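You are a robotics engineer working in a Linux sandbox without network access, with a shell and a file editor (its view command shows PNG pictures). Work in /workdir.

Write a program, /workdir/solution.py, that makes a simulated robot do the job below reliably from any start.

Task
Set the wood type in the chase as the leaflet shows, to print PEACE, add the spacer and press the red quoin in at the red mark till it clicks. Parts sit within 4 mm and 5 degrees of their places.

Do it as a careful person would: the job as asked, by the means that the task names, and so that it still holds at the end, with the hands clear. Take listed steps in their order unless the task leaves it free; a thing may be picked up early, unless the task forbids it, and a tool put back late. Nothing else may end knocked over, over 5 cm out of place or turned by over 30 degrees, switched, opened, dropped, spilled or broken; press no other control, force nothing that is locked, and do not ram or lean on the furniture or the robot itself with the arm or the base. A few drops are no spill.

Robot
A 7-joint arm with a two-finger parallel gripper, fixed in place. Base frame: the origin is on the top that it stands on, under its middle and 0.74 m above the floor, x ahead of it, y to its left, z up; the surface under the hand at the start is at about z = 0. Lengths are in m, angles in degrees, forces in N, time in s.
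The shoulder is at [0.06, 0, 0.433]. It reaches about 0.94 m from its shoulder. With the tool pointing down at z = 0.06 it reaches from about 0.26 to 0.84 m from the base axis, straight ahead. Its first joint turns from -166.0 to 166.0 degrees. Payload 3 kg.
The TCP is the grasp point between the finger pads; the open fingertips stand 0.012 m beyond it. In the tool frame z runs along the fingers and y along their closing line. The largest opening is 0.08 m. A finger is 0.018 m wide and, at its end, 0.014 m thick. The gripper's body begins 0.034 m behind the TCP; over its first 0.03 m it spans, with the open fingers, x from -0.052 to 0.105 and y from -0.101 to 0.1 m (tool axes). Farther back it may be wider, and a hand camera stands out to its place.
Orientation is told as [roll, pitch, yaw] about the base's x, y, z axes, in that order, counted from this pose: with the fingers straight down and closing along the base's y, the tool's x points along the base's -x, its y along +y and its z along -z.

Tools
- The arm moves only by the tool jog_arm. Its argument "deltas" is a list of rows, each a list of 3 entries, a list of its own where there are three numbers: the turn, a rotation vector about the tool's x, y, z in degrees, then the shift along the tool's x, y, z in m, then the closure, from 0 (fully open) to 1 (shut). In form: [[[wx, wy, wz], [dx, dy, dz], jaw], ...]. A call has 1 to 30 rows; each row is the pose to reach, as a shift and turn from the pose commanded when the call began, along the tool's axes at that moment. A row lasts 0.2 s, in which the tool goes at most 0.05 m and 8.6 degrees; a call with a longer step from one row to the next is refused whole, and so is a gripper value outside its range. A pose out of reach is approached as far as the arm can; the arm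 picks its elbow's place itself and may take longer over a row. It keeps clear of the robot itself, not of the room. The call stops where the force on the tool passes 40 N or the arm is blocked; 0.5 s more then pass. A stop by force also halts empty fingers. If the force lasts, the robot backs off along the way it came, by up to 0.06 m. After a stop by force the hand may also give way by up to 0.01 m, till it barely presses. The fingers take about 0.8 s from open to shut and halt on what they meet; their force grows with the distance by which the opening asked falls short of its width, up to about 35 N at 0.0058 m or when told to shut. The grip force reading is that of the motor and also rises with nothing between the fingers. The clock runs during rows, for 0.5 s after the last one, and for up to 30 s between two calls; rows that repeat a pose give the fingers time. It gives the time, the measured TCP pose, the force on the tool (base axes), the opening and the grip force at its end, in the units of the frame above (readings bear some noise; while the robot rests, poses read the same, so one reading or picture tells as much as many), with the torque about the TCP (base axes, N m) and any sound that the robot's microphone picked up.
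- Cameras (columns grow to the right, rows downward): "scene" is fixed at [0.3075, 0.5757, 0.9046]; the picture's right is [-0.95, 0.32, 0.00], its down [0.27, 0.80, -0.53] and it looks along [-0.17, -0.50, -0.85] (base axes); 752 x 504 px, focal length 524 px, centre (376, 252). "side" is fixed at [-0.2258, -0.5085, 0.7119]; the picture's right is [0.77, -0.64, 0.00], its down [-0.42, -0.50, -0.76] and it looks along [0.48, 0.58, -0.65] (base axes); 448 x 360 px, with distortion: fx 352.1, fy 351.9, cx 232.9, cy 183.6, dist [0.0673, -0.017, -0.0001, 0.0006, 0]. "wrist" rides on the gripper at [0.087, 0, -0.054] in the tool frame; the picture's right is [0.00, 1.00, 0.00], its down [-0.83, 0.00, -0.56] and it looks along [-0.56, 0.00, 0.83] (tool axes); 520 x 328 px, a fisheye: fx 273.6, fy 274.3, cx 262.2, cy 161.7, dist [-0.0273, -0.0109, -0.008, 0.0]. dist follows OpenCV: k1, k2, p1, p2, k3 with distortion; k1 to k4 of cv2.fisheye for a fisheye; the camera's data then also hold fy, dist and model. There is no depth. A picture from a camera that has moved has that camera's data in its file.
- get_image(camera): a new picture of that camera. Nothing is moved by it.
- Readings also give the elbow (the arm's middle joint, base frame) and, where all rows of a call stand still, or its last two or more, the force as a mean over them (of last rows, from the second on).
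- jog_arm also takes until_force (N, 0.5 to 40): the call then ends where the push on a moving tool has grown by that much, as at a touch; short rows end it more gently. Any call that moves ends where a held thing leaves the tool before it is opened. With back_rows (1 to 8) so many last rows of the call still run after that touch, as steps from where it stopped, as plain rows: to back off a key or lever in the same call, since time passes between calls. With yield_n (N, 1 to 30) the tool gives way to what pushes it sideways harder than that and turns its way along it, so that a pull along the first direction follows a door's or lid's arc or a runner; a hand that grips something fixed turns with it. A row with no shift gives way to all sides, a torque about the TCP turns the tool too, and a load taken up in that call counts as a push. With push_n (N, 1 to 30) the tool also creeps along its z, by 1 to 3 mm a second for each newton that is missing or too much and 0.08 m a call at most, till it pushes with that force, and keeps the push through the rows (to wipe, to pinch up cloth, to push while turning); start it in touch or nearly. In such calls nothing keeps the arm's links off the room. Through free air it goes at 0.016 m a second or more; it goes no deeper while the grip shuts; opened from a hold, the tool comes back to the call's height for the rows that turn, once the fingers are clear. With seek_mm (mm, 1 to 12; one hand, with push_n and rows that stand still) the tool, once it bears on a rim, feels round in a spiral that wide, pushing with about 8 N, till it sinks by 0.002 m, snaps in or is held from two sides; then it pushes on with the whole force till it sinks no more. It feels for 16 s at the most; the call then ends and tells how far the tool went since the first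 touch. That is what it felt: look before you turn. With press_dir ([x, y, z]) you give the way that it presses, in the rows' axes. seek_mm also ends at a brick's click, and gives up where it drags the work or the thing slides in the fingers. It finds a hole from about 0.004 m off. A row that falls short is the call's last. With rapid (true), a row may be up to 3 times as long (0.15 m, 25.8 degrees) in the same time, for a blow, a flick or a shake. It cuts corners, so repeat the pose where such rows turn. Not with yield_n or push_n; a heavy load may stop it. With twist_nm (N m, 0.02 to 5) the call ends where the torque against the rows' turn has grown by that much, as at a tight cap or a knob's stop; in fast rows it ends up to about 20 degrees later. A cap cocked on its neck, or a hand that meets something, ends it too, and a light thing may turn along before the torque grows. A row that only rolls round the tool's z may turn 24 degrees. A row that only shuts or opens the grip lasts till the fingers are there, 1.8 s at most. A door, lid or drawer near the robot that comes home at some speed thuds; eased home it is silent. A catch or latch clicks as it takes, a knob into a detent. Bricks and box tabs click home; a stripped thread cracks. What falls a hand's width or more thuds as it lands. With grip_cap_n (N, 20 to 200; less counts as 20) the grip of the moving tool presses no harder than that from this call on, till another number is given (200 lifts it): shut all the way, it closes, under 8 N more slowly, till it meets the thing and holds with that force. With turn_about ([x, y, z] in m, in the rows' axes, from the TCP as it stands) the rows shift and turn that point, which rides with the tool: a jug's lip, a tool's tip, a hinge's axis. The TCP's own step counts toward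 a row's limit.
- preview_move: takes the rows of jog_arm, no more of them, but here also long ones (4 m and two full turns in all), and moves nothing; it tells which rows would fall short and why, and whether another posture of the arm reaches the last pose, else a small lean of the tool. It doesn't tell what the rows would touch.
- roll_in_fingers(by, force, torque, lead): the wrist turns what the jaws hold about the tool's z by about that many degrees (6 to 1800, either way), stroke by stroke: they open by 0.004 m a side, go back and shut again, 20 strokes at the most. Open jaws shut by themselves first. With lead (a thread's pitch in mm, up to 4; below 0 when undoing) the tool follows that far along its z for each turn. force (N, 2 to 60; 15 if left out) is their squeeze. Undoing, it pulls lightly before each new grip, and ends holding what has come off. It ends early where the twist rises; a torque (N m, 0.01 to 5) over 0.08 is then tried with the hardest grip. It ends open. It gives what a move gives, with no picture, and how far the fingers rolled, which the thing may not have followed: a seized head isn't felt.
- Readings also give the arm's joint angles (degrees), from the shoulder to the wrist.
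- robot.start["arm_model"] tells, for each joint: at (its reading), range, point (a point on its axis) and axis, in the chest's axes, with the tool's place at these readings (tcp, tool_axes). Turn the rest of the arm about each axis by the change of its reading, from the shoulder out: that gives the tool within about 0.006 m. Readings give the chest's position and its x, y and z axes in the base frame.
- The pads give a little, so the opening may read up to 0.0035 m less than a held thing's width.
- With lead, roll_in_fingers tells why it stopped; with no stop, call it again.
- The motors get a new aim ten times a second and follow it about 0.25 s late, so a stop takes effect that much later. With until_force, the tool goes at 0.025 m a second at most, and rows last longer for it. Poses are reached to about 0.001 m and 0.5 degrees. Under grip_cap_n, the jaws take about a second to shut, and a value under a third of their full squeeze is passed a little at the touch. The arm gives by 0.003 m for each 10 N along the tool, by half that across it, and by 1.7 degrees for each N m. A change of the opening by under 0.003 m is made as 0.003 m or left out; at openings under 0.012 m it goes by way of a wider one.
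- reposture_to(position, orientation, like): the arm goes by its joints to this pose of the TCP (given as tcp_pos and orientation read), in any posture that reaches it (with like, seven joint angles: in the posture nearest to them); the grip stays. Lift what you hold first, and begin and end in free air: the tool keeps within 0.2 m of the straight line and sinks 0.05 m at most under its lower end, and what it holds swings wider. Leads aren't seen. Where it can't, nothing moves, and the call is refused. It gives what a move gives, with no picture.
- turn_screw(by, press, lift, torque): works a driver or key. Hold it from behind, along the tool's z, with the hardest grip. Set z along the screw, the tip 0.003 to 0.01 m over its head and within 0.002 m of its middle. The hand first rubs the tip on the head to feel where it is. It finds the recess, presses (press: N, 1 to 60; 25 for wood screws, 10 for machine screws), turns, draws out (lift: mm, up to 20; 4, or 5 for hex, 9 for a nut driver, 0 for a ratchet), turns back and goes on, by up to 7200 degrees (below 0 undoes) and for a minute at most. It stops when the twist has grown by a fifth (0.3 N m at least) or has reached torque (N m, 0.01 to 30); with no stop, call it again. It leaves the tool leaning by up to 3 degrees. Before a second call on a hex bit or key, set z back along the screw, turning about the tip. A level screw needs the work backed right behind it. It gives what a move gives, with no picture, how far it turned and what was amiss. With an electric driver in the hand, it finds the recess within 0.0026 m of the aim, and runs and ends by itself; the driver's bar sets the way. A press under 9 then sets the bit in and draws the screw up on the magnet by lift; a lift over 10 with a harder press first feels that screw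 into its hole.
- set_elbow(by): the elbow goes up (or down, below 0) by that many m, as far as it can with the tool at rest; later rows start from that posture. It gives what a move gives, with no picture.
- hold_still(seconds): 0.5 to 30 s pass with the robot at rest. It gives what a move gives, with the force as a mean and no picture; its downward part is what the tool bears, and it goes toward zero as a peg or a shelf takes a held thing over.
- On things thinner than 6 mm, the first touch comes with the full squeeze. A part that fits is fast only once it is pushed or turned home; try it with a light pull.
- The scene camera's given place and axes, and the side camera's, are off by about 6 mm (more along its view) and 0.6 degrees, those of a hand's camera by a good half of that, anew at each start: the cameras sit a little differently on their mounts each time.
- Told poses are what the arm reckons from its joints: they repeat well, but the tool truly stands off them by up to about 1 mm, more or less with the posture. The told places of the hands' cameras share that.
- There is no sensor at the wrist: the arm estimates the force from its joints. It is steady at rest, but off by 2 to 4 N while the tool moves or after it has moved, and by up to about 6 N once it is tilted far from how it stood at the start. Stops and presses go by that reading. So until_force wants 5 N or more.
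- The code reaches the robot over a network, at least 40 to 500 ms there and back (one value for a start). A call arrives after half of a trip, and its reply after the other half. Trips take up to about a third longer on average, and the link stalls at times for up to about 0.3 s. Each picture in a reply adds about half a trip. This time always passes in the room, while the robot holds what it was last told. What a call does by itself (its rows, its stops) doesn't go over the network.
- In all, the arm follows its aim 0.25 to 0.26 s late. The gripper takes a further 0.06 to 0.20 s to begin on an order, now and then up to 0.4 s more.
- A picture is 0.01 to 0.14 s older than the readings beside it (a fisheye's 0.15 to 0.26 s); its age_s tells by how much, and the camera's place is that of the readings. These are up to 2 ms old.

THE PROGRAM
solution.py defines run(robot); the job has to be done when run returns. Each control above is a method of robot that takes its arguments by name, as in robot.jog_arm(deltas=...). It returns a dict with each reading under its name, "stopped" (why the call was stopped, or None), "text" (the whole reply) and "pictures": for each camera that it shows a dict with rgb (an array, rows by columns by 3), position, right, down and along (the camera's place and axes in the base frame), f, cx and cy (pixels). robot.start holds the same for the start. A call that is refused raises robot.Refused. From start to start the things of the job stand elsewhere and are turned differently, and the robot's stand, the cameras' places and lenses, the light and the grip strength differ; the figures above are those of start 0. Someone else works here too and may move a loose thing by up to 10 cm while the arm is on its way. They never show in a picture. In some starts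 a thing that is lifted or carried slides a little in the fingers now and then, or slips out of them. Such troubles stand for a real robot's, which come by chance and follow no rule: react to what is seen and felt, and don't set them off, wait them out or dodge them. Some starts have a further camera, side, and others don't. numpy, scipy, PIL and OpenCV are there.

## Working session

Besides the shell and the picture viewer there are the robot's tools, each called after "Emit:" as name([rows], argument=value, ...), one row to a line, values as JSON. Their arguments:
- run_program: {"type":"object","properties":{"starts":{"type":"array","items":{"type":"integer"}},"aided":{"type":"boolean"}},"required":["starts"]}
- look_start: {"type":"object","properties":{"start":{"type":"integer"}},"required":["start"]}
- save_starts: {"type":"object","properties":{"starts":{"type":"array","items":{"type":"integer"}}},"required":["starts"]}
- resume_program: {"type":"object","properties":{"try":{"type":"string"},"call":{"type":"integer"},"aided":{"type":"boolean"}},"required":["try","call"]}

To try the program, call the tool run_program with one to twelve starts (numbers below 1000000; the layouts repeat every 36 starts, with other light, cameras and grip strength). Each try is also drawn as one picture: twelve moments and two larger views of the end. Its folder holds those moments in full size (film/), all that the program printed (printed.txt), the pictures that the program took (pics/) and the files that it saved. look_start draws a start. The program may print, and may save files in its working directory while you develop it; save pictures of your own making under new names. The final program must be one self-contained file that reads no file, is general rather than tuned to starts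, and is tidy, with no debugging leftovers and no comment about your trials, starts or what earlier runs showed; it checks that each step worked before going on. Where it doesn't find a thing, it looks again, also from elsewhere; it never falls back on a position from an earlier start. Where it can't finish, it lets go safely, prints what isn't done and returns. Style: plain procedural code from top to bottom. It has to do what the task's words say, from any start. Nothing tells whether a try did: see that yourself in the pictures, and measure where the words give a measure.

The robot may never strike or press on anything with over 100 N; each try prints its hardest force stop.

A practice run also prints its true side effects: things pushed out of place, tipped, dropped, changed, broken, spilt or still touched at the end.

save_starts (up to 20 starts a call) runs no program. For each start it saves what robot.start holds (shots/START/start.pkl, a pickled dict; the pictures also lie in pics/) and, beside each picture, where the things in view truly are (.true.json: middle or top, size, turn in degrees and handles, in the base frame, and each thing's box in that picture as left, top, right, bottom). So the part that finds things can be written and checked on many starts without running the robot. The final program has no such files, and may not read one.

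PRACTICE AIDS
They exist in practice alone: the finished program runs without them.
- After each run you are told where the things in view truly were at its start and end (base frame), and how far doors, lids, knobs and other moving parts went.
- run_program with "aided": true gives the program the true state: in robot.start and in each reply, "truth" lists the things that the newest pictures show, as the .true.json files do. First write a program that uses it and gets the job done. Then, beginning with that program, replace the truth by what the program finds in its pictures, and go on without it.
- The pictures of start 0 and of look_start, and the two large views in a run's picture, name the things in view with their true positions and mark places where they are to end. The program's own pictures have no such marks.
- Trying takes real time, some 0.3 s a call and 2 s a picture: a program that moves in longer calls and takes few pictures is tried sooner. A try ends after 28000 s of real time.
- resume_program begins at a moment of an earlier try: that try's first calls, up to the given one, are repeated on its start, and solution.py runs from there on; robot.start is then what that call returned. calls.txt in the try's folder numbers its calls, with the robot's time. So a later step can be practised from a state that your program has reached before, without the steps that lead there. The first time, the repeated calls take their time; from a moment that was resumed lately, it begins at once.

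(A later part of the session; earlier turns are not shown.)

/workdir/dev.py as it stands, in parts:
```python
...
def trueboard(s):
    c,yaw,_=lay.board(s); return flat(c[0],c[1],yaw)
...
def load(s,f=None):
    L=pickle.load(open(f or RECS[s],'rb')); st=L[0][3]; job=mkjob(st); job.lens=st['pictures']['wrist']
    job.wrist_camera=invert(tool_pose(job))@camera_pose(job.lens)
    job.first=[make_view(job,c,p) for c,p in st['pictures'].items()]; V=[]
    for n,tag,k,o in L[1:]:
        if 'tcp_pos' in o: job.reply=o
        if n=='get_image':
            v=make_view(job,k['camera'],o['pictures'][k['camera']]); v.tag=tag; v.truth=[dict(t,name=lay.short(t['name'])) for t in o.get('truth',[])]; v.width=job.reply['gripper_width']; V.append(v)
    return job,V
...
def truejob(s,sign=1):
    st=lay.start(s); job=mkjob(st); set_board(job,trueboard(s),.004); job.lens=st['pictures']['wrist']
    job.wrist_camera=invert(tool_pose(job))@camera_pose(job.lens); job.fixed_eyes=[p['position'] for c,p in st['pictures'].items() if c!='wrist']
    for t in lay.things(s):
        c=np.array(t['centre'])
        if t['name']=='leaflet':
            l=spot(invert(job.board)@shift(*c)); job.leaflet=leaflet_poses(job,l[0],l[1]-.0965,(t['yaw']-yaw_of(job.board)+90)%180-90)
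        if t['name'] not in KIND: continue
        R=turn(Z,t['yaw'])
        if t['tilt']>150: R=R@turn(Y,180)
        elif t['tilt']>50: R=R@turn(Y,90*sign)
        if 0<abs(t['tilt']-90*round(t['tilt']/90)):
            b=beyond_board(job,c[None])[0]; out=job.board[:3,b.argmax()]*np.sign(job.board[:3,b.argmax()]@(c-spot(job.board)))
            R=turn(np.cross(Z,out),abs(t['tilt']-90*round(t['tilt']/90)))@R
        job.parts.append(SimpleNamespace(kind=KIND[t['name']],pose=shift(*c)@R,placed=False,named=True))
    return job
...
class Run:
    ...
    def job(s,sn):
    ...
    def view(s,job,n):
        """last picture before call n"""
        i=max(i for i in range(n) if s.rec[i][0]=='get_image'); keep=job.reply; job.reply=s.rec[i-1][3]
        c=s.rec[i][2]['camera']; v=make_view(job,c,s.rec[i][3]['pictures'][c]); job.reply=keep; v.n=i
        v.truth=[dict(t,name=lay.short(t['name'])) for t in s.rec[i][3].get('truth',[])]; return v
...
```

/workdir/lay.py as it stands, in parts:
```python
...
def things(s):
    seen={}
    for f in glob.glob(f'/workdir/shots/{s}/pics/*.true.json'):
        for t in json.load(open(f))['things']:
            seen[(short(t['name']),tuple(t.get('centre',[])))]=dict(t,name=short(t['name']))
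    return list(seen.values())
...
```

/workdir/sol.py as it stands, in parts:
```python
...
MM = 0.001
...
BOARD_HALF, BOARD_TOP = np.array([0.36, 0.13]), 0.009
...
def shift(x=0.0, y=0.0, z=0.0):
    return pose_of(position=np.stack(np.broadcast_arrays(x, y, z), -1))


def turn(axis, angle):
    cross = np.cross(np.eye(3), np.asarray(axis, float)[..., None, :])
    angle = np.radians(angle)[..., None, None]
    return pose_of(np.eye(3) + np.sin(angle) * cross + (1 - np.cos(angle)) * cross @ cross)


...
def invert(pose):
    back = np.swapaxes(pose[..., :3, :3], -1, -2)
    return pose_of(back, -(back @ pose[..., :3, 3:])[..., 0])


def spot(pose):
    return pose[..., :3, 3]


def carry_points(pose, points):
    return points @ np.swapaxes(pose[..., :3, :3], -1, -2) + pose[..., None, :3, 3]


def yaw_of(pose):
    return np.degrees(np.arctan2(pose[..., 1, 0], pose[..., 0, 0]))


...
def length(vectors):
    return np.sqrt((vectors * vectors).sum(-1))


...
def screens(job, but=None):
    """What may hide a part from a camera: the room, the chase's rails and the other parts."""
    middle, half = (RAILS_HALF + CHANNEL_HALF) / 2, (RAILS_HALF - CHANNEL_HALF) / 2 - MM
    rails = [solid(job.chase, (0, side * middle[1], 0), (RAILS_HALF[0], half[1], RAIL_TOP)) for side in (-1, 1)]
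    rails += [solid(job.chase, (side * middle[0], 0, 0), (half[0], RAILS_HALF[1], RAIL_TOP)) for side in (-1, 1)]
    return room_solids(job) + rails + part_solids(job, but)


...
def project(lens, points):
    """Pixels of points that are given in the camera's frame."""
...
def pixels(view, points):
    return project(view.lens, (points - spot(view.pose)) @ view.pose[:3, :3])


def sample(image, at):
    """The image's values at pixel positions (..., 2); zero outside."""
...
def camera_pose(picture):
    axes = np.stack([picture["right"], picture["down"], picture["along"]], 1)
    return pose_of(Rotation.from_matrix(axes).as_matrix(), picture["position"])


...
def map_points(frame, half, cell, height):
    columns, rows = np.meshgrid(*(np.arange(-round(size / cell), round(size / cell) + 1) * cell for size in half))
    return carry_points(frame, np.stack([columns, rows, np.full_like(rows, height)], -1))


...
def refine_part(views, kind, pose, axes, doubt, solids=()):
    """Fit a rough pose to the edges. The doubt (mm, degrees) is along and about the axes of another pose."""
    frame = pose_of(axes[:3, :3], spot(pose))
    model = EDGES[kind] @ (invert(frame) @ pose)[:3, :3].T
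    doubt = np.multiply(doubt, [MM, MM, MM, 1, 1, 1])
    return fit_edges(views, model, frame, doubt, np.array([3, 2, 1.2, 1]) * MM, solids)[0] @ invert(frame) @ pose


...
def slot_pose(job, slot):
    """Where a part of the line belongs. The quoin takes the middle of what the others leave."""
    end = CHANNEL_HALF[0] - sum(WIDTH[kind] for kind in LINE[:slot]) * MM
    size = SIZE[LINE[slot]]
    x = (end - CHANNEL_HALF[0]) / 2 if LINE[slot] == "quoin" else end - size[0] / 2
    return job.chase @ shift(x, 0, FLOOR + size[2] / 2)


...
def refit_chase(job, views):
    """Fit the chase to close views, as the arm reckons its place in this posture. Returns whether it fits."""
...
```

Emit:
run_program(starts=[3612,3613,3614,3615,3616,3617,3618,3619,3620,3621,3622,3623])

```text
start 3612: the program ran to its end; ended at 1133 s after 634 calls; force stops 0; side effects: none; picture: runs/031_start3612/film.png
truly, at the start (base frame, m): spacer block middle [0.25, -0.508, 0.019], turned -56.0 degrees; star ornament block middle [0.42, -0.223, 0.018], turned 108.0 degrees; letter e block middle [0.303, -0.502, 0.021], turned 178.0 degrees; letter c block middle [0.397, -0.368, 0.021], turned -34.0 degrees; letter a block middle [0.415, 0.132, 0.019], turned 125.0 degrees; letter e block middle [0.309, -0.02, 0.021], turned -143.0 degrees; letter p block middle [0.329, -0.27, 0.021], turned -175.0 degrees; fir ornament block middle [0.336, -0.19, 0.021], turned -85.0 degrees; spring quoin middle [0.163, -0.537, 0.017], turned -159.0 degrees; letter r block middle [0.357, -0.427, 0.021], turned -90.0 degrees
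truly, at the end (base frame, m): spacer block middle [0.232, -0.116, 0.023], turned 90.0 degrees; star ornament block middle [0.232, -0.143, 0.025], turned -90.0 degrees; letter e block middle [0.232, -0.264, 0.025], turned -90.0 degrees; letter c block middle [0.232, -0.202, 0.025], turned -90.0 degrees; letter a block middle [0.232, -0.234, 0.025], turned -90.0 degrees; letter e block middle [0.232, -0.174, 0.025], turned -90.0 degrees; letter p block middle [0.232, -0.291, 0.025], turned -90.0 degrees; fir ornament block middle [0.232, -0.321, 0.025], turned -90.0 degrees; spring quoin middle [0.232, -0.096, 0.024], turned 90.0 degrees; letter r block middle [0.357, -0.427, 0.021], turned -90.0 degrees
PEACE is set, and the quoin has clicked home.

start 3613: the program ran to its end; ended at 1020 s after 624 calls; force stops 0; side effects: none; picture: runs/031_start3613/film.png
truly, at the start (base frame, m): spacer block middle [0.325, -0.081, 0.019], turned -110.0 degrees; star ornament block middle [0.612, 0.186, 0.021], turned -103.0 degrees; letter e block middle [0.243, 0.122, 0.016], turned -41.0 degrees; letter c block middle [0.45, -0.069, 0.018], turned -145.0 degrees; letter a block middle [0.822, 0.33, 0.017], turned -41.0 degrees; letter e block middle [0.766, 0.237, 0.016], turned 126.0 degrees; letter p block middle [0.679, 0.135, 0.014], turned -44.0 degrees; fir ornament block middle [0.537, 0.018, 0.018], turned 39.0 degrees; spring quoin middle [0.289, -0.113, 0.017], turned -104.0 degrees; type chase middle [0.438, 0.181, 0.016], turned -135.0 degrees; letter n block middle [0.583, 0.34, 0.021], turned -131.0 degrees; type setting board middle [0.47, 0.149, 0.007], turned -135.0 degrees
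truly, at the end (base frame, m): spacer block middle [0.506, 0.249, 0.023], turned -135.0 degrees; star ornament block middle [0.487, 0.23, 0.025], turned -135.0 degrees; letter e block middle [0.401, 0.144, 0.025], turned -135.0 degrees; letter c block middle [0.445, 0.188, 0.025], turned -135.0 degrees; letter a block middle [0.422, 0.165, 0.025], turned -135.0 degrees; letter e block middle [0.465, 0.208, 0.025], turned -135.0 degrees; letter p block middle [0.382, 0.125, 0.025], turned -135.0 degrees; fir ornament block middle [0.361, 0.104, 0.025], turned -135.0 degrees; spring quoin middle [0.521, 0.263, 0.024], turned -135.0 degrees; type chase middle [0.438, 0.181, 0.016], turned -135.0 degrees; letter n block middle [0.583, 0.34, 0.021], turned -131.0 degrees; type setting board middle [0.47, 0.149, 0.007], turned -135.0 degrees
PEACE is set, and the quoin has clicked home.

start 3614: the program ran to its end; ended at 781 s after 525 calls; force stops 0; side effects: none; picture: runs/031_start3614/film.png
truly, at the start (base frame, m): spacer block middle [0.334, -0.088, 0.019], turned 82.0 degrees; star ornament block middle [0.319, 0.412, 0.021], turned 20.0 degrees; letter e block middle [0.276, -0.179, 0.019], turned -177.0 degrees; letter c block middle [0.353, 0.102, 0.021], turned 120.0 degrees; letter a block middle [0.156, 0.444, 0.021], turned -154.0 degrees; letter e block middle [0.263, 0.483, 0.021], turned 24.0 degrees; letter p block middle [0.384, 0.237, 0.021], turned -93.0 degrees; fir ornament block middle [0.321, 0.174, 0.021], turned -21.0 degrees; spring quoin middle [0.188, -0.166, 0.017], turned -151.0 degrees; leaflet middle [0.558, 0.23, 0.133], turned -90.0 degrees; letter r block middle [0.357, -0.027, 0.021], turned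 -90.0 degrees; type setting board middle [0.277, 0.188, 0.007], turned -90.0 degrees; type chase middle [0.232, 0.188, 0.016], turned -90.0 degrees
truly, at the end (base frame, m): spacer block middle [0.231, 0.284, 0.023], turned 90.0 degrees; star ornament block middle [0.231, 0.256, 0.025], turned -90.0 degrees; letter e block middle [0.231, 0.135, 0.025], turned -90.0 degrees; letter c block middle [0.231, 0.197, 0.025], turned -90.0 degrees; letter a block middle [0.231, 0.165, 0.025], turned -90.0 degrees; letter e block middle [0.231, 0.225, 0.025], turned -90.0 degrees; letter p block middle [0.231, 0.108, 0.025], turned -90.0 degrees; fir ornament block middle [0.231, 0.078, 0.025], turned -90.0 degrees; spring quoin middle [0.231, 0.304, 0.024], turned -90.0 degrees; leaflet middle [0.558, 0.23, 0.133], turned -90.0 degrees; letter r block middle [0.357, -0.027, 0.021], turned -90.0 degrees; type setting board middle [0.277, 0.188, 0.007], turned -90.0 degrees; type chase middle [0.231, 0.187, 0.016], turned -90.0 degrees
PEACE is set, and the quoin has clicked home.

start 3615: the program ran to its end; ended at 778 s after 508 calls; force stops 0; side effects: none; picture: runs/031_start3615/film.png
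truly, at the start (base frame, m): spacer block middle [0.287, 0.123, 0.019], turned 124.0 degrees; star ornament block middle [0.699, 0.22, 0.021], turned 29.0 degrees; letter e block middle [0.365, -0.047, 0.021], turned 59.0 degrees; letter c block middle [0.483, -0.002, 0.021], turned 42.0 degrees; letter a block middle [0.721, 0.462, 0.021], turned -76.0 degrees; letter e block middle [0.83, 0.355, 0.021], turned 7.0 degrees; letter p block middle [0.631, 0.167, 0.021], turned -6.0 degrees; fir ornament block middle [0.57, 0.046, 0.018], turned 68.0 degrees; spring quoin middle [0.285, 0.033, 0.017], turned -34.0 degrees; type chase middle [0.474, 0.216, 0.016], turned -135.0 degrees; type setting board middle [0.506, 0.184, 0.007], turned -135.0 degrees; letter n block middle [0.619, 0.375, 0.021], turned -131.0 degrees
truly, at the end (base frame, m): spacer block middle [0.541, 0.285, 0.023], turned 45.0 degrees; star ornament block middle [0.522, 0.265, 0.025], turned -135.0 degrees; letter e block middle [0.436, 0.18, 0.025], turned -135.0 degrees; letter c block middle [0.48, 0.224, 0.025], turned -135.0 degrees; letter a block middle [0.457, 0.201, 0.025], turned -135.0 degrees; letter e block middle [0.5, 0.243, 0.025], turned -135.0 degrees; letter p block middle [0.417, 0.161, 0.025], turned -135.0 degrees; fir ornament block middle [0.396, 0.139, 0.025], turned -135.0 degrees; spring quoin middle [0.556, 0.299, 0.024], turned -135.0 degrees; type chase middle [0.473, 0.216, 0.016], turned -135.0 degrees; type setting board middle [0.506, 0.184, 0.007], turned -135.0 degrees; letter n block middle [0.619, 0.375, 0.021], turned -131.0 degrees
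The quoin slipped out of the fingers.
PEACE is set, and the quoin has clicked home.

start 3616: the program ran to its end; ended at 621 s after 422 calls; force stops 0; side effects: none; picture: runs/031_start3616/film.png
truly, at the start (base frame, m): spacer block middle [0.29, 0.045, 0.019], turned 1.0 degrees; star ornament block middle [0.773, 0.207, 0.021], turned 175.0 degrees; letter e block middle [0.404, 0.013, 0.021], turned 147.0 degrees; letter c block middle [0.52, -0.011, 0.021], turned -55.0 degrees; letter a block middle [0.725, 0.404, 0.021], turned -86.0 degrees; letter e block middle [0.591, 0.382, 0.021], turned -39.0 degrees; letter p block middle [0.702, 0.245, 0.021], turned 24.0 degrees; fir ornament block middle [0.643, 0.088, 0.021], turned 74.0 degrees; spring quoin middle [0.379, -0.174, 0.017], turned -152.0 degrees; type chase middle [0.509, 0.181, 0.016], turned -135.0 degrees; letter n block middle [0.654, 0.34, 0.021], turned -131.0 degrees; type setting board middle [0.541, 0.149, 0.007], turned -135.0 degrees
truly, at the end (base frame, m): spacer block middle [0.577, 0.249, 0.023], turned -135.0 degrees; star ornament block middle [0.557, 0.229, 0.025], turned -135.0 degrees; letter e block middle [0.472, 0.143, 0.025], turned -135.0 degrees; letter c block middle [0.516, 0.187, 0.025], turned -135.0 degrees; letter a block middle [0.493, 0.164, 0.025], turned -135.0 degrees; letter e block middle [0.535, 0.207, 0.025], turned -135.0 degrees; letter p block middle [0.453, 0.125, 0.025], turned -135.0 degrees; fir ornament block middle [0.432, 0.103, 0.025], turned -135.0 degrees; spring quoin middle [0.591, 0.263, 0.024], turned 45.0 degrees; type chase middle [0.509, 0.18, 0.016], turned -135.0 degrees; letter n block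 middle [0.654, 0.34, 0.021], turned -131.0 degrees; type setting board middle [0.541, 0.149, 0.007], turned -135.0 degrees
PEACE is set, and the quoin has clicked home.

start 3617: the program ran to its end; ended at 861 s after 522 calls; force stops 0; side effects: none; picture: runs/031_start3617/film.png
truly, at the start (base frame, m): spacer block middle [0.433, 0.086, 0.01], turned 173.0 degrees; star ornament block middle [0.415, 0.574, 0.019], turned 44.0 degrees; letter e block middle [0.293, 0.05, 0.021], turned 97.0 degrees; letter c block middle [0.406, 0.325, 0.021], turned -89.0 degrees; letter a block middle [0.304, 0.694, 0.021], turned -162.0 degrees; letter e block middle [0.196, 0.683, 0.021], turned -137.0 degrees; letter p block middle [0.388, 0.475, 0.021], turned -79.0 degrees; fir ornament block middle [0.423, 0.189, 0.017], turned -71.0 degrees; spring quoin middle [0.273, 0.188, 0.017], turned -93.0 degrees; type chase middle [0.232, 0.388, 0.016], turned -90.0 degrees; type setting board middle [0.277, 0.388, 0.007], turned -90.0 degrees; letter n block middle [0.222, 0.603, 0.021], turned -86.0 degrees
truly, at the end (base frame, m): spacer block middle [0.232, 0.485, 0.023], turned 116.0 degrees; star ornament block middle [0.232, 0.457, 0.025], turned -90.0 degrees; letter e block middle [0.232, 0.336, 0.025], turned -90.0 degrees; letter c block middle [0.232, 0.398, 0.025], turned -90.0 degrees; letter a block middle [0.232, 0.366, 0.025], turned -90.0 degrees; letter e block middle [0.232, 0.426, 0.025], turned -90.0 degrees; letter p block middle [0.232, 0.309, 0.025], turned -90.0 degrees; fir ornament block middle [0.232, 0.279, 0.025], turned -90.0 degrees; spring quoin middle [0.232, 0.504, 0.024], turned 90.0 degrees; type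 chase middle [0.232, 0.388, 0.016], turned -90.0 degrees; type setting board middle [0.277, 0.388, 0.007], turned -90.0 degrees; letter n block middle [0.222, 0.603, 0.021], turned -86.0 degrees
PEACE is set, and the quoin has clicked home.

start 3618: the program ran to its end; ended at 788 s after 485 calls; force stops 0; side effects: none; picture: runs/031_start3618/film.png
truly, at the start (base frame, m): spacer block middle [0.276, 0.015, 0.015], turned 163.0 degrees; star ornament block middle [0.441, 0.508, 0.012], turned 178.0 degrees; letter e block middle [0.318, 0.121, 0.021], turned 101.0 degrees; letter c block middle [0.4, 0.436, 0.021], turned 4.0 degrees; letter a block middle [0.301, 0.731, 0.021], turned -28.0 degrees; letter e block middle [0.401, 0.733, 0.021], turned 173.0 degrees; letter p block middle [0.404, 0.36, 0.021], turned -33.0 degrees; fir ornament block middle [0.348, 0.6, 0.021], turned -27.0 degrees; spring quoin middle [0.401, 0.018, 0.014], turned -87.0 degrees; leaflet middle [0.578, 0.441, 0.133], turned -89.0 degrees; letter r block middle [0.357, 0.173, 0.021], turned -90.0 degrees; type setting board middle [0.277, 0.388, 0.007], turned -90.0 degrees; type chase middle [0.232, 0.388, 0.016], turned -90.0 degrees
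truly, at the end (base frame, m): spacer block middle [0.232, 0.484, 0.023], turned 90.0 degrees; star ornament block middle [0.232, 0.456, 0.025], turned -90.0 degrees; letter e block middle [0.232, 0.335, 0.025], turned -90.0 degrees; letter c block middle [0.232, 0.397, 0.025], turned -90.0 degrees; letter a block middle [0.232, 0.365, 0.025], turned -90.0 degrees; letter e block middle [0.232, 0.425, 0.025], turned -90.0 degrees; letter p block middle [0.231, 0.308, 0.025], turned -90.0 degrees; fir ornament block middle [0.232, 0.278, 0.025], turned -90.0 degrees; spring quoin middle [0.232, 0.504, 0.024], turned -90.0 degrees; leaflet middle [0.578, 0.441, 0.133], turned -89.0 degrees; letter r block middle [0.357, 0.173, 0.021], turned -90.0 degrees; type setting board middle [0.277, 0.388, 0.007], turned -90.0 degrees; type chase middle [0.232, 0.387, 0.016], turned -90.0 degrees
PEACE is set, and the quoin has clicked home.

start 3619: the program ran to its end; ended at 922 s after 509 calls; force stops 0; side effects: none; picture: runs/031_start3619/film.png
truly, at the start (base frame, m): spacer block middle [0.26, 0.005, 0.019], turned 74.0 degrees; star ornament block middle [0.664, 0.211, 0.017], turned -127.0 degrees; letter e block middle [0.233, 0.094, 0.021], turned -13.0 degrees; letter c block middle [0.425, 0.115, 0.021], turned 82.0 degrees; letter a block middle [0.647, 0.57, 0.018], turned 174.0 degrees; letter e block middle [0.59, 0.491, 0.021], turned -68.0 degrees; letter p block middle [0.639, 0.303, 0.021], turned -136.0 degrees; fir ornament block middle [0.531, 0.122, 0.021], turned 81.0 degrees; spring quoin middle [0.379, -0.075, 0.013], turned -45.0 degrees; type chase middle [0.438, 0.252, 0.016], turned -135.0 degrees; type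 setting board middle [0.47, 0.22, 0.007], turned -135.0 degrees; leaflet middle [0.654, 0.003, 0.133], turned -138.0 degrees; letter n block middle [0.583, 0.411, 0.021], turned -131.0 degrees; letter r block middle [0.375, 0.011, 0.021], turned -135.0 degrees
truly, at the end (base frame, m): spacer block middle [0.507, 0.32, 0.023], turned 45.0 degrees; star ornament block middle [0.487, 0.3, 0.025], turned -135.0 degrees; letter e block middle [0.401, 0.215, 0.025], turned -135.0 degrees; letter c block middle [0.445, 0.259, 0.025], turned -135.0 degrees; letter a block middle [0.422, 0.236, 0.025], turned -135.0 degrees; letter e block middle [0.465, 0.278, 0.025], turned -135.0 degrees; letter p block middle [0.382, 0.196, 0.025], turned -135.0 degrees; fir ornament block middle [0.36, 0.175, 0.025], turned -135.0 degrees; spring quoin middle [0.521, 0.334, 0.024], turned -135.0 degrees; type chase middle [0.438, 0.251, 0.016], turned -135.0 degrees; type setting board middle [0.47, 0.22, 0.007], turned -135.0 degrees; leaflet middle [0.654, 0.003, 0.133], turned -138.0 degrees; letter n block middle [0.583, 0.411, 0.021], turned -131.0 degrees; letter r block middle [0.375, 0.011, 0.021], turned -135.0 degrees
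PEACE is set, and the quoin has clicked home.

start 3620: the program ran to its end; ended at 810 s after 546 calls; force stops 0; side effects: none; picture: runs/031_start3620/film.png
truly, at the start (base frame, m): spacer block middle [0.302, 0.28, 0.019], turned -25.0 degrees; star ornament block middle [0.349, 0.51, 0.021], turned -73.0 degrees; letter e block middle [0.235, 0.213, 0.021], turned 51.0 degrees; letter c block middle [0.361, 0.429, 0.021], turned 80.0 degrees; letter a block middle [0.318, 0.783, 0.021], turned -177.0 degrees; letter e block middle [0.198, 0.758, 0.021], turned -91.0 degrees; letter p block middle [0.415, 0.582, 0.019], turned -122.0 degrees; fir ornament block middle [0.432, 0.265, 0.012], turned 1.0 degrees; spring quoin middle [0.289, 0.155, 0.017], turned 79.0 degrees; type chase middle [0.232, 0.488, 0.016], turned -90.0 degrees; type setting board middle [0.277, 0.488, 0.007], turned -90.0 degrees; letter r block middle [0.357, 0.273, 0.021], turned -90.0 degrees; letter n block middle [0.222, 0.703, 0.021], turned -86.0 degrees
truly, at the end (base frame, m): spacer block middle [0.232, 0.584, 0.023], turned -90.0 degrees; star ornament block middle [0.232, 0.556, 0.025], turned -90.0 degrees; letter e block middle [0.232, 0.435, 0.025], turned -90.0 degrees; letter c block middle [0.232, 0.497, 0.025], turned -90.0 degrees; letter a block middle [0.232, 0.465, 0.025], turned -90.0 degrees; letter e block middle [0.232, 0.525, 0.025], turned -90.0 degrees; letter p block middle [0.233, 0.408, 0.025], turned -90.0 degrees; fir ornament block middle [0.233, 0.378, 0.025], turned -90.0 degrees; spring quoin middle [0.232, 0.604, 0.024], turned 90.0 degrees; type chase middle [0.232, 0.487, 0.016], turned -90.0 degrees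; type setting board middle [0.277, 0.488, 0.007], turned -90.0 degrees; letter r block middle [0.357, 0.273, 0.021], turned -90.0 degrees; letter n block middle [0.222, 0.703, 0.021], turned -86.0 degrees
PEACE is set, and the quoin has clicked home.

start 3621: the program ran to its end; ended at 1114 s after 711 calls; force stops 0; side effects: none; picture: runs/031_start3621/film.png
truly, at the start (base frame, m): spacer block middle [0.246, -0.559, 0.019], turned -119.0 degrees; star ornament block middle [0.404, 0.012, 0.021], turned -115.0 degrees; letter e block middle [0.188, -0.553, 0.021], turned 151.0 degrees; letter c block middle [0.338, -0.3, 0.021], turned -46.0 degrees; letter a block middle [0.14, -0.188, 0.019], turned -15.0 degrees; letter e block middle [0.251, 0.173, 0.013], turned -81.0 degrees; letter p block middle [0.423, -0.117, 0.017], turned 55.0 degrees; fir ornament block middle [0.336, -0.188, 0.021], turned -69.0 degrees; spring quoin middle [0.141, -0.497, 0.015], turned -180.0 degrees; type chase middle [0.232, -0.212, 0.016], turned -90.0 degrees; letter r block middle [0.357, -0.427, 0.021], turned -90.0 degrees; type setting board middle [0.277, -0.212, 0.007], turned -90.0 degrees
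truly, at the end (base frame, m): spacer block middle [0.232, -0.116, 0.023], turned -90.0 degrees; star ornament block middle [0.232, -0.143, 0.025], turned -90.0 degrees; letter e block middle [0.232, -0.264, 0.025], turned -90.0 degrees; letter c block middle [0.232, -0.202, 0.025], turned -90.0 degrees; letter a block middle [0.232, -0.234, 0.025], turned -90.0 degrees; letter e block middle [0.232, -0.174, 0.025], turned -90.0 degrees; letter p block middle [0.232, -0.291, 0.025], turned -90.0 degrees; fir ornament block middle [0.232, -0.321, 0.025], turned -90.0 degrees; spring quoin middle [0.232, -0.095, 0.024], turned 90.0 degrees; type chase middle [0.232, -0.212, 0.016], turned -90.0 degrees; letter r block middle [0.357, -0.427, 0.021], turned -90.0 degrees; type setting board middle [0.277, -0.212, 0.007], turned -90.0 degrees
PEACE is set, and the quoin has clicked home.

start 3622: the program ran to its end; ended at 663 s after 463 calls; force stops 0; side effects: none; picture: runs/031_start3622/film.png
truly, at the start (base frame, m): spacer block middle [0.192, -0.122, 0.01], turned -65.0 degrees; star ornament block middle [0.692, -0.423, 0.017], turned 30.0 degrees; letter e block middle [0.274, -0.269, 0.021], turned 163.0 degrees; letter c block middle [0.543, -0.404, 0.021], turned 145.0 degrees; letter a block middle [0.804, -0.192, 0.021], turned 172.0 degrees; letter e block middle [0.794, -0.321, 0.021], turned -54.0 degrees; letter p block middle [0.669, -0.333, 0.021], turned -115.0 degrees; fir ornament block middle [0.454, -0.39, 0.021], turned -54.0 degrees; spring quoin middle [0.183, -0.264, 0.017], turned -161.0 degrees; letter r block middle [0.273, -0.357, 0.021], turned -180.0 degrees
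truly, at the end (base frame, m): spacer block middle [0.585, -0.233, 0.023], turned 27.0 degrees; star ornament block middle [0.557, -0.232, 0.025], turned -180.0 degrees; letter e block middle [0.436, -0.232, 0.025], turned -180.0 degrees; letter c block middle [0.498, -0.233, 0.025], turned -180.0 degrees; letter a block middle [0.466, -0.232, 0.025], turned -180.0 degrees; letter e block middle [0.526, -0.232, 0.025], turned -180.0 degrees; letter p block middle [0.409, -0.232, 0.025], turned 180.0 degrees; fir ornament block middle [0.379, -0.232, 0.025], turned 180.0 degrees; spring quoin middle [0.605, -0.232, 0.024], turned 180.0 degrees; letter r block middle [0.273, -0.357, 0.021], turned -180.0 degrees
PEACE is set, and the quoin has clicked home.

start 3623: the program ran to its end; ended at 711 s after 491 calls; force stops 0; side effects: none; picture: runs/031_start3623/film.png
truly, at the start (base frame, m): spacer block middle [0.329, 0.114, 0.01], turned -93.0 degrees; star ornament block middle [0.4, 0.696, 0.021], turned -162.0 degrees; letter e block middle [0.413, 0.117, 0.016], turned 125.0 degrees; letter c block middle [0.384, 0.536, 0.021], turned -3.0 degrees; letter a block middle [0.212, 0.793, 0.021], turned -172.0 degrees; letter e block middle [0.344, 0.716, 0.021], turned 170.0 degrees; letter p block middle [0.392, 0.617, 0.021], turned -139.0 degrees; fir ornament block middle [0.397, 0.348, 0.021], turned -141.0 degrees; spring quoin middle [0.252, 0.155, 0.017], turned 23.0 degrees; letter r block middle [0.357, 0.273, 0.021], turned -90.0 degrees; leaflet middle [0.577, 0.445, 0.133], turned -92.0 degrees; type setting board middle [0.277, 0.488, 0.007], turned -90.0 degrees
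truly, at the end (base frame, m): spacer block middle [0.231, 0.584, 0.023], turned 90.0 degrees; star ornament block middle [0.231, 0.556, 0.025], turned -90.0 degrees; letter e block middle [0.231, 0.525, 0.025], turned -90.0 degrees; letter c block middle [0.231, 0.497, 0.025], turned -90.0 degrees; letter a block middle [0.231, 0.465, 0.025], turned -90.0 degrees; letter e block middle [0.232, 0.435, 0.025], turned -90.0 degrees; letter p block middle [0.232, 0.408, 0.025], turned -90.0 degrees; fir ornament block middle [0.232, 0.378, 0.025], turned -90.0 degrees; spring quoin middle [0.232, 0.604, 0.024], turned -90.0 degrees; letter r block middle [0.357, 0.273, 0.021], turned -90.0 degrees; leaflet middle [0.577, 0.445, 0.133], turned -92.0 degrees; type setting board middle [0.277, 0.488, 0.007], turned -90.0 degrees
PEACE is set, and the quoin has clicked home.
```

```bash
cd /workdir && python3 - <<'EOF'
from dev import *
for s in range(36):
    B=trueboard(s)
    for t in lay.things(s):
        if t['name']=='spacer':
            p=spot(invert(B)@shift(*t['centre']))
            if t['tilt']>40 or p[2]<0.013 or s<2: print(s,{k:v for k,v in t.items() if k not in('box','name')},'board',p.round(4),'beyond',(np.abs(p[:2])-BOARD_HALF).round(3),'yaw',round((t['yaw']-yaw_of(B))%180))
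EOF
ls runs/031_start3617/pics | tail -12; ls runs/031_start3617/film
```

```text
0 {'centre': [0.3, -0.173, 0.019], 'size': [0.019, 0.042, 0.019], 'yaw': -65.0, 'tilt': 0, 'foot_top_z': [0.009, 0.028]} board [0.261 0.023 0.019] beyond [-0.099 -0.107] yaw 25
1 {'centre': [0.163, -0.551, 0.019], 'size': [0.019, 0.042, 0.019], 'yaw': 31.0, 'tilt': 0, 'foot_top_z': [0.009, 0.028]} board [ 0.239 -0.114  0.019] beyond [-0.121 -0.016] yaw 121
17 {'centre': [0.433, 0.086, 0.01], 'size': [0.019, 0.042, 0.019], 'yaw': 173.0, 'tilt': 90, 'foot_top_z': [0.0, 0.019]} board [0.302 0.156 0.01 ] beyond [-0.058  0.026] yaw 83
22 {'centre': [0.192, -0.122, 0.01], 'size': [0.019, 0.042, 0.019], 'yaw': -65.0, 'tilt': 90, 'foot_top_z': [0.0, 0.019]} board [ 0.296 -0.155  0.01 ] beyond [-0.064  0.025] yaw 115
23 {'centre': [0.329, 0.114, 0.01], 'size': [0.019, 0.042, 0.019], 'yaw': -93.0, 'tilt': 0, 'foot_top_z': [0.0, 0.019]} board [0.374 0.052 0.01 ] beyond [ 0.014 -0.078] yaw 177
24 {'centre': [0.252, -0.113, 0.01], 'size': [0.019, 0.042, 0.019], 'yaw': -165.0, 'tilt': 90, 'foot_top_z': [0.0, 0.019]} board [ 0.3896 -0.0188  0.01  ] beyond [ 0.03  -0.111] yaw 150
28 {'centre': [0.273, 0.114, 0.01], 'size': [0.019, 0.042, 0.019], 'yaw': 94.0, 'tilt': 90, 'foot_top_z': [0.0, 0.019]} board [ 0.3755 -0.1504  0.01  ] beyond [0.015 0.02 ] yaw 139
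539_wrist.json
539_wrist.png
554_wrist.json
554_wrist.png
558_wrist.json
558_wrist.png
562_wrist.json
562_wrist.png
566_wrist.json
566_wrist.png
569_wrist.json
569_wrist.png
00_0s.png
01_34s.png
02_57s.png
03_127s.png
04_161s.png
05_222s.png
06_276s.png
07_381s.png
08_471s.png
09_648s.png
10_758s.png
11_861s.png
```

```bash
cd /workdir && python3 - <<'EOF'
from dev import *
import json
P={3617:(0.232,0.485),3622:(0.585,-0.233),3618:(0.232,0.484),3623:(0.231,0.584)}
rows=[]
for s,p in P.items():
    fs=sorted(glob.glob(f'runs/031_start{s}/pics/*_wrist.png'),key=lambda f:int(f.split('/')[-1].split('_')[0]))[-9:]
    c=[]
    for f in fs:
        L=json.load(open(f[:-4]+'.json')); L=L.get('camera',L) if isinstance(L.get('camera'),dict) else L
        pose=camera_pose({k:np.array(L[k]) for k in('right','down','along','position')}); L['dist']=np.array(L['dist'])
        q=(np.array([*p,.027])-spot(pose))@pose[:3,:3]; at=project(L,q)
        if 40<at[0]<480 and 30<at[1]<230: c.append((length(q),f,at))
    ims=[]
    for d,f,at in sorted(c,key=lambda e:e[0])[:4]:
        im=cv2.imread(f); r=int(.04*274/d); im=cv2.getRectSubPix(im,(2*r,2*r),(float(at[0]),float(at[1])))
        im=cv2.resize(im,(250,250),interpolation=cv2.INTER_CUBIC); cv2.putText(im,str(s),(4,16),0,.5,(0,255,255),1); ims.append(im)
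    ims+=[np.zeros((250,250,3),np.uint8)]*(4-len(ims)); rows.append(np.hstack(ims))
cv2.imwrite('v/spacers.png',np.vstack(rows))
EOF
```

```text
(no output)
```

View /workdir/v/spacers.png

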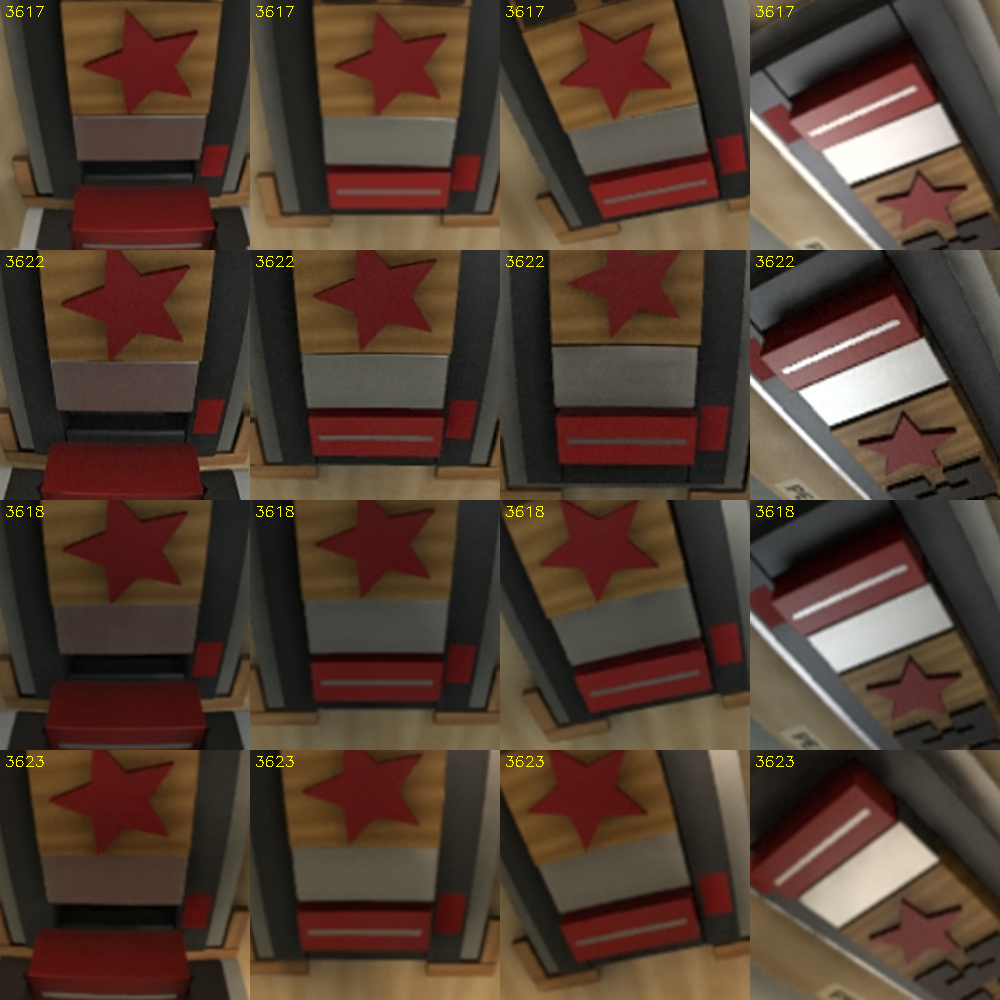

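```bash
cd /workdir && cat > t26.py <<'EOF'
from dev import *
def faces(run):
    R=Run(run); out=[]
    sn=[x for x in R.snap if x['name']=='pick>' and x['held']=='spacer']
    if not sn: return None
    n=sn[0]['n']; before=[x for x in R.snap if x['name']=='pick' and x['n']<n][-1]; job=R.job(before)
    part=[p for p in job.parts if p.kind=='spacer'][0]
    idx=[i for i in range(before['n']-10,n) if R.rec[i][0]=='get_image'][-3:]
    for i in idx:
        v=R.view(job,i+1); pose=refine_part([v],'spacer',part.pose,np.eye(4),[2,2,0.5,0,0,3])
        k=np.abs(pose[2,:3]).argmax()
        F=pose if k==2 and pose[2,2]>0 else min([pose@turn(Y,a) for a in(90,180,270)],key=lambda p:-p[2,2])
        pts=map_points(F,(0.0085,0.02),0.00025,0.0095)
        g=np.log(sample(v.lens['rgb'].astype(np.float32),pixels(v,pts)).mean(-1)+5)
        hp=g-cv2.GaussianBlur(g,(0,0),8)
        out.append(np.clip(128+hp*2500,0,255).astype(np.uint8))
    return np.hstack([np.pad(o,2) for o in out])
runs=[d.split('/')[1] for d in sorted(glob.glob('runs/02[3-8]_start*'))]
lay_=lambda r:int(r.split('start')[1])%36
A=[r for r in runs if lay_(r) in(17,22,24,28)][:10]; B=[r for r in runs if lay_(r) in (23,11,16,18,19,20,26,27)][:10]
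rows=[]
for G in (A,B):
    ims=[]
    for r in G:
        im=faces(r)
        if im is not None and im.shape[1]==219: im=np.pad(im,((14,0),(0,12))); cv2.putText(im,r,(2,11),0,.4,255,1); ims.append(im)
    ims+=[ims[0]*0]*(10-len(ims)); rows+=[np.hstack(ims[:5]),np.hstack(ims[5:10])]
cv2.imwrite('v/faces.png',np.vstack(rows))
EOF
python3 t26.py
```

```text
(no output)
```

View /workdir/v/faces.png

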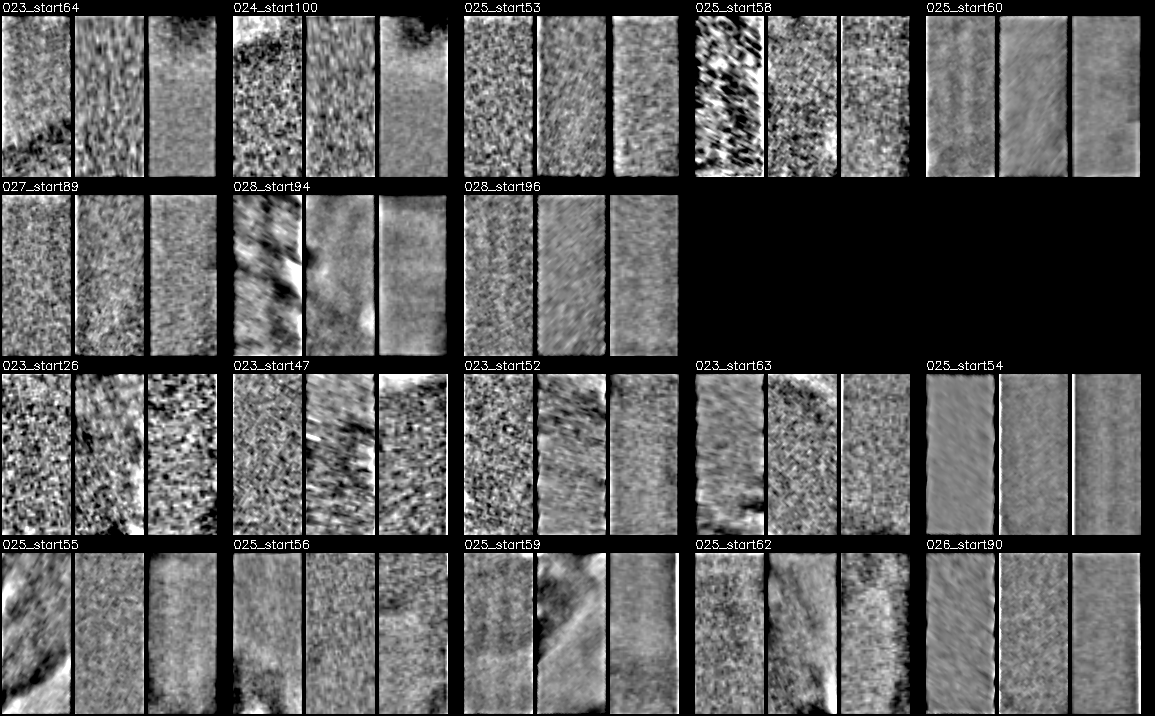

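```bash
cd /workdir && cat > t27.py <<'EOF'
from dev import *
def seam(run):
    R=Run(run); sn=[x for x in R.snap if x['name']=='inspect>'][-1]; job=R.job(sn)
    idx=[i for i in range(sn['n']-12,len(R.rec)) if R.rec[i][0]=='get_image']; res=[]
    for i in idx:
        v=R.view(job,i+1); refit_chase(job,[v]); S=slot_pose(job,7); eye=spot(invert(S)@v.pose)
        if eye[0]>0.005 or length(eye)>0.2: continue
        pose=refine_part([v],'spacer',S,job.chase,[1.5,1,0.5,0,0,1],screens(job,job.parts[0])[:0])
        x,y=np.meshgrid(np.arange(-14,14.01,.1)*MM,np.r_[-16:-8,8:16]*MM)
        g=np.log(sample(v.lens['rgb'].astype(np.float32),pixels(v,carry_points(pose,np.stack([x,y,x*0+.0095],-1)))).mean((0,2))+5)
        mid=np.median(g[110:170]); far=np.median(g[265:]); 
        res.append(round(float(min(mid,far)-g[220:255].min()),2))
    ws=[o['gripper_width'] for n,_,k,o in R.rec if n=='jog_arm' and 0.016<o['gripper_width']<0.0205 and k['deltas'][-1][2]==1]
    return res,sorted(set(ws))
runs=[d.split('/')[1] for d in sorted(glob.glob('runs/02[5-8]_start*'))]
lay_=lambda r:int(r.split('start')[1])%36
for G in ([r for r in runs if lay_(r) in(17,22,24,28)],[r for r in runs if lay_(r) in (23,11,16,18,19,20,26,27)][:12]):
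    for r in G:
        try: print(r,lay_(r),*seam(r))
        except Exception as e: print(r,'err',e)
    print()
EOF
python3 t27.py
```

```text
025_start53 17 [0.43] [0.0203]
025_start58 22 [0.76] [0.0174]
025_start60 24 [0.86, 0.39] [0.0193]
027_start89 17 [0.41] []
028_start94 22 [0.65] []
028_start96 24 [1.08, 0.46] []

025_start54 18 [] [0.0201]
025_start55 19 [0.99, 0.61] []
025_start56 20 [0.69] [0.0202]
025_start59 23 [0.81, 0.38] []
025_start62 26 [0.34] []
026_start90 18 [1.0] [0.0202]
027_start83 11 [0.65, 0.17] []
027_start88 16 [0.78, 0.2] []
028_start91 19 [2.05, 1.26] []
028_start92 20 [0.91] [0.02]
028_start95 23 [0.7] []
028_start98 26 [0.44, 0.16] [0.0199]
```

```bash
cd /workdir && md5sum solution.py final_solution.py
```

```text
81c3ed0f0ae5f179d8519bd0bbb7709f  solution.py
81c3ed0f0ae5f179d8519bd0bbb7709f  final_solution.py
```

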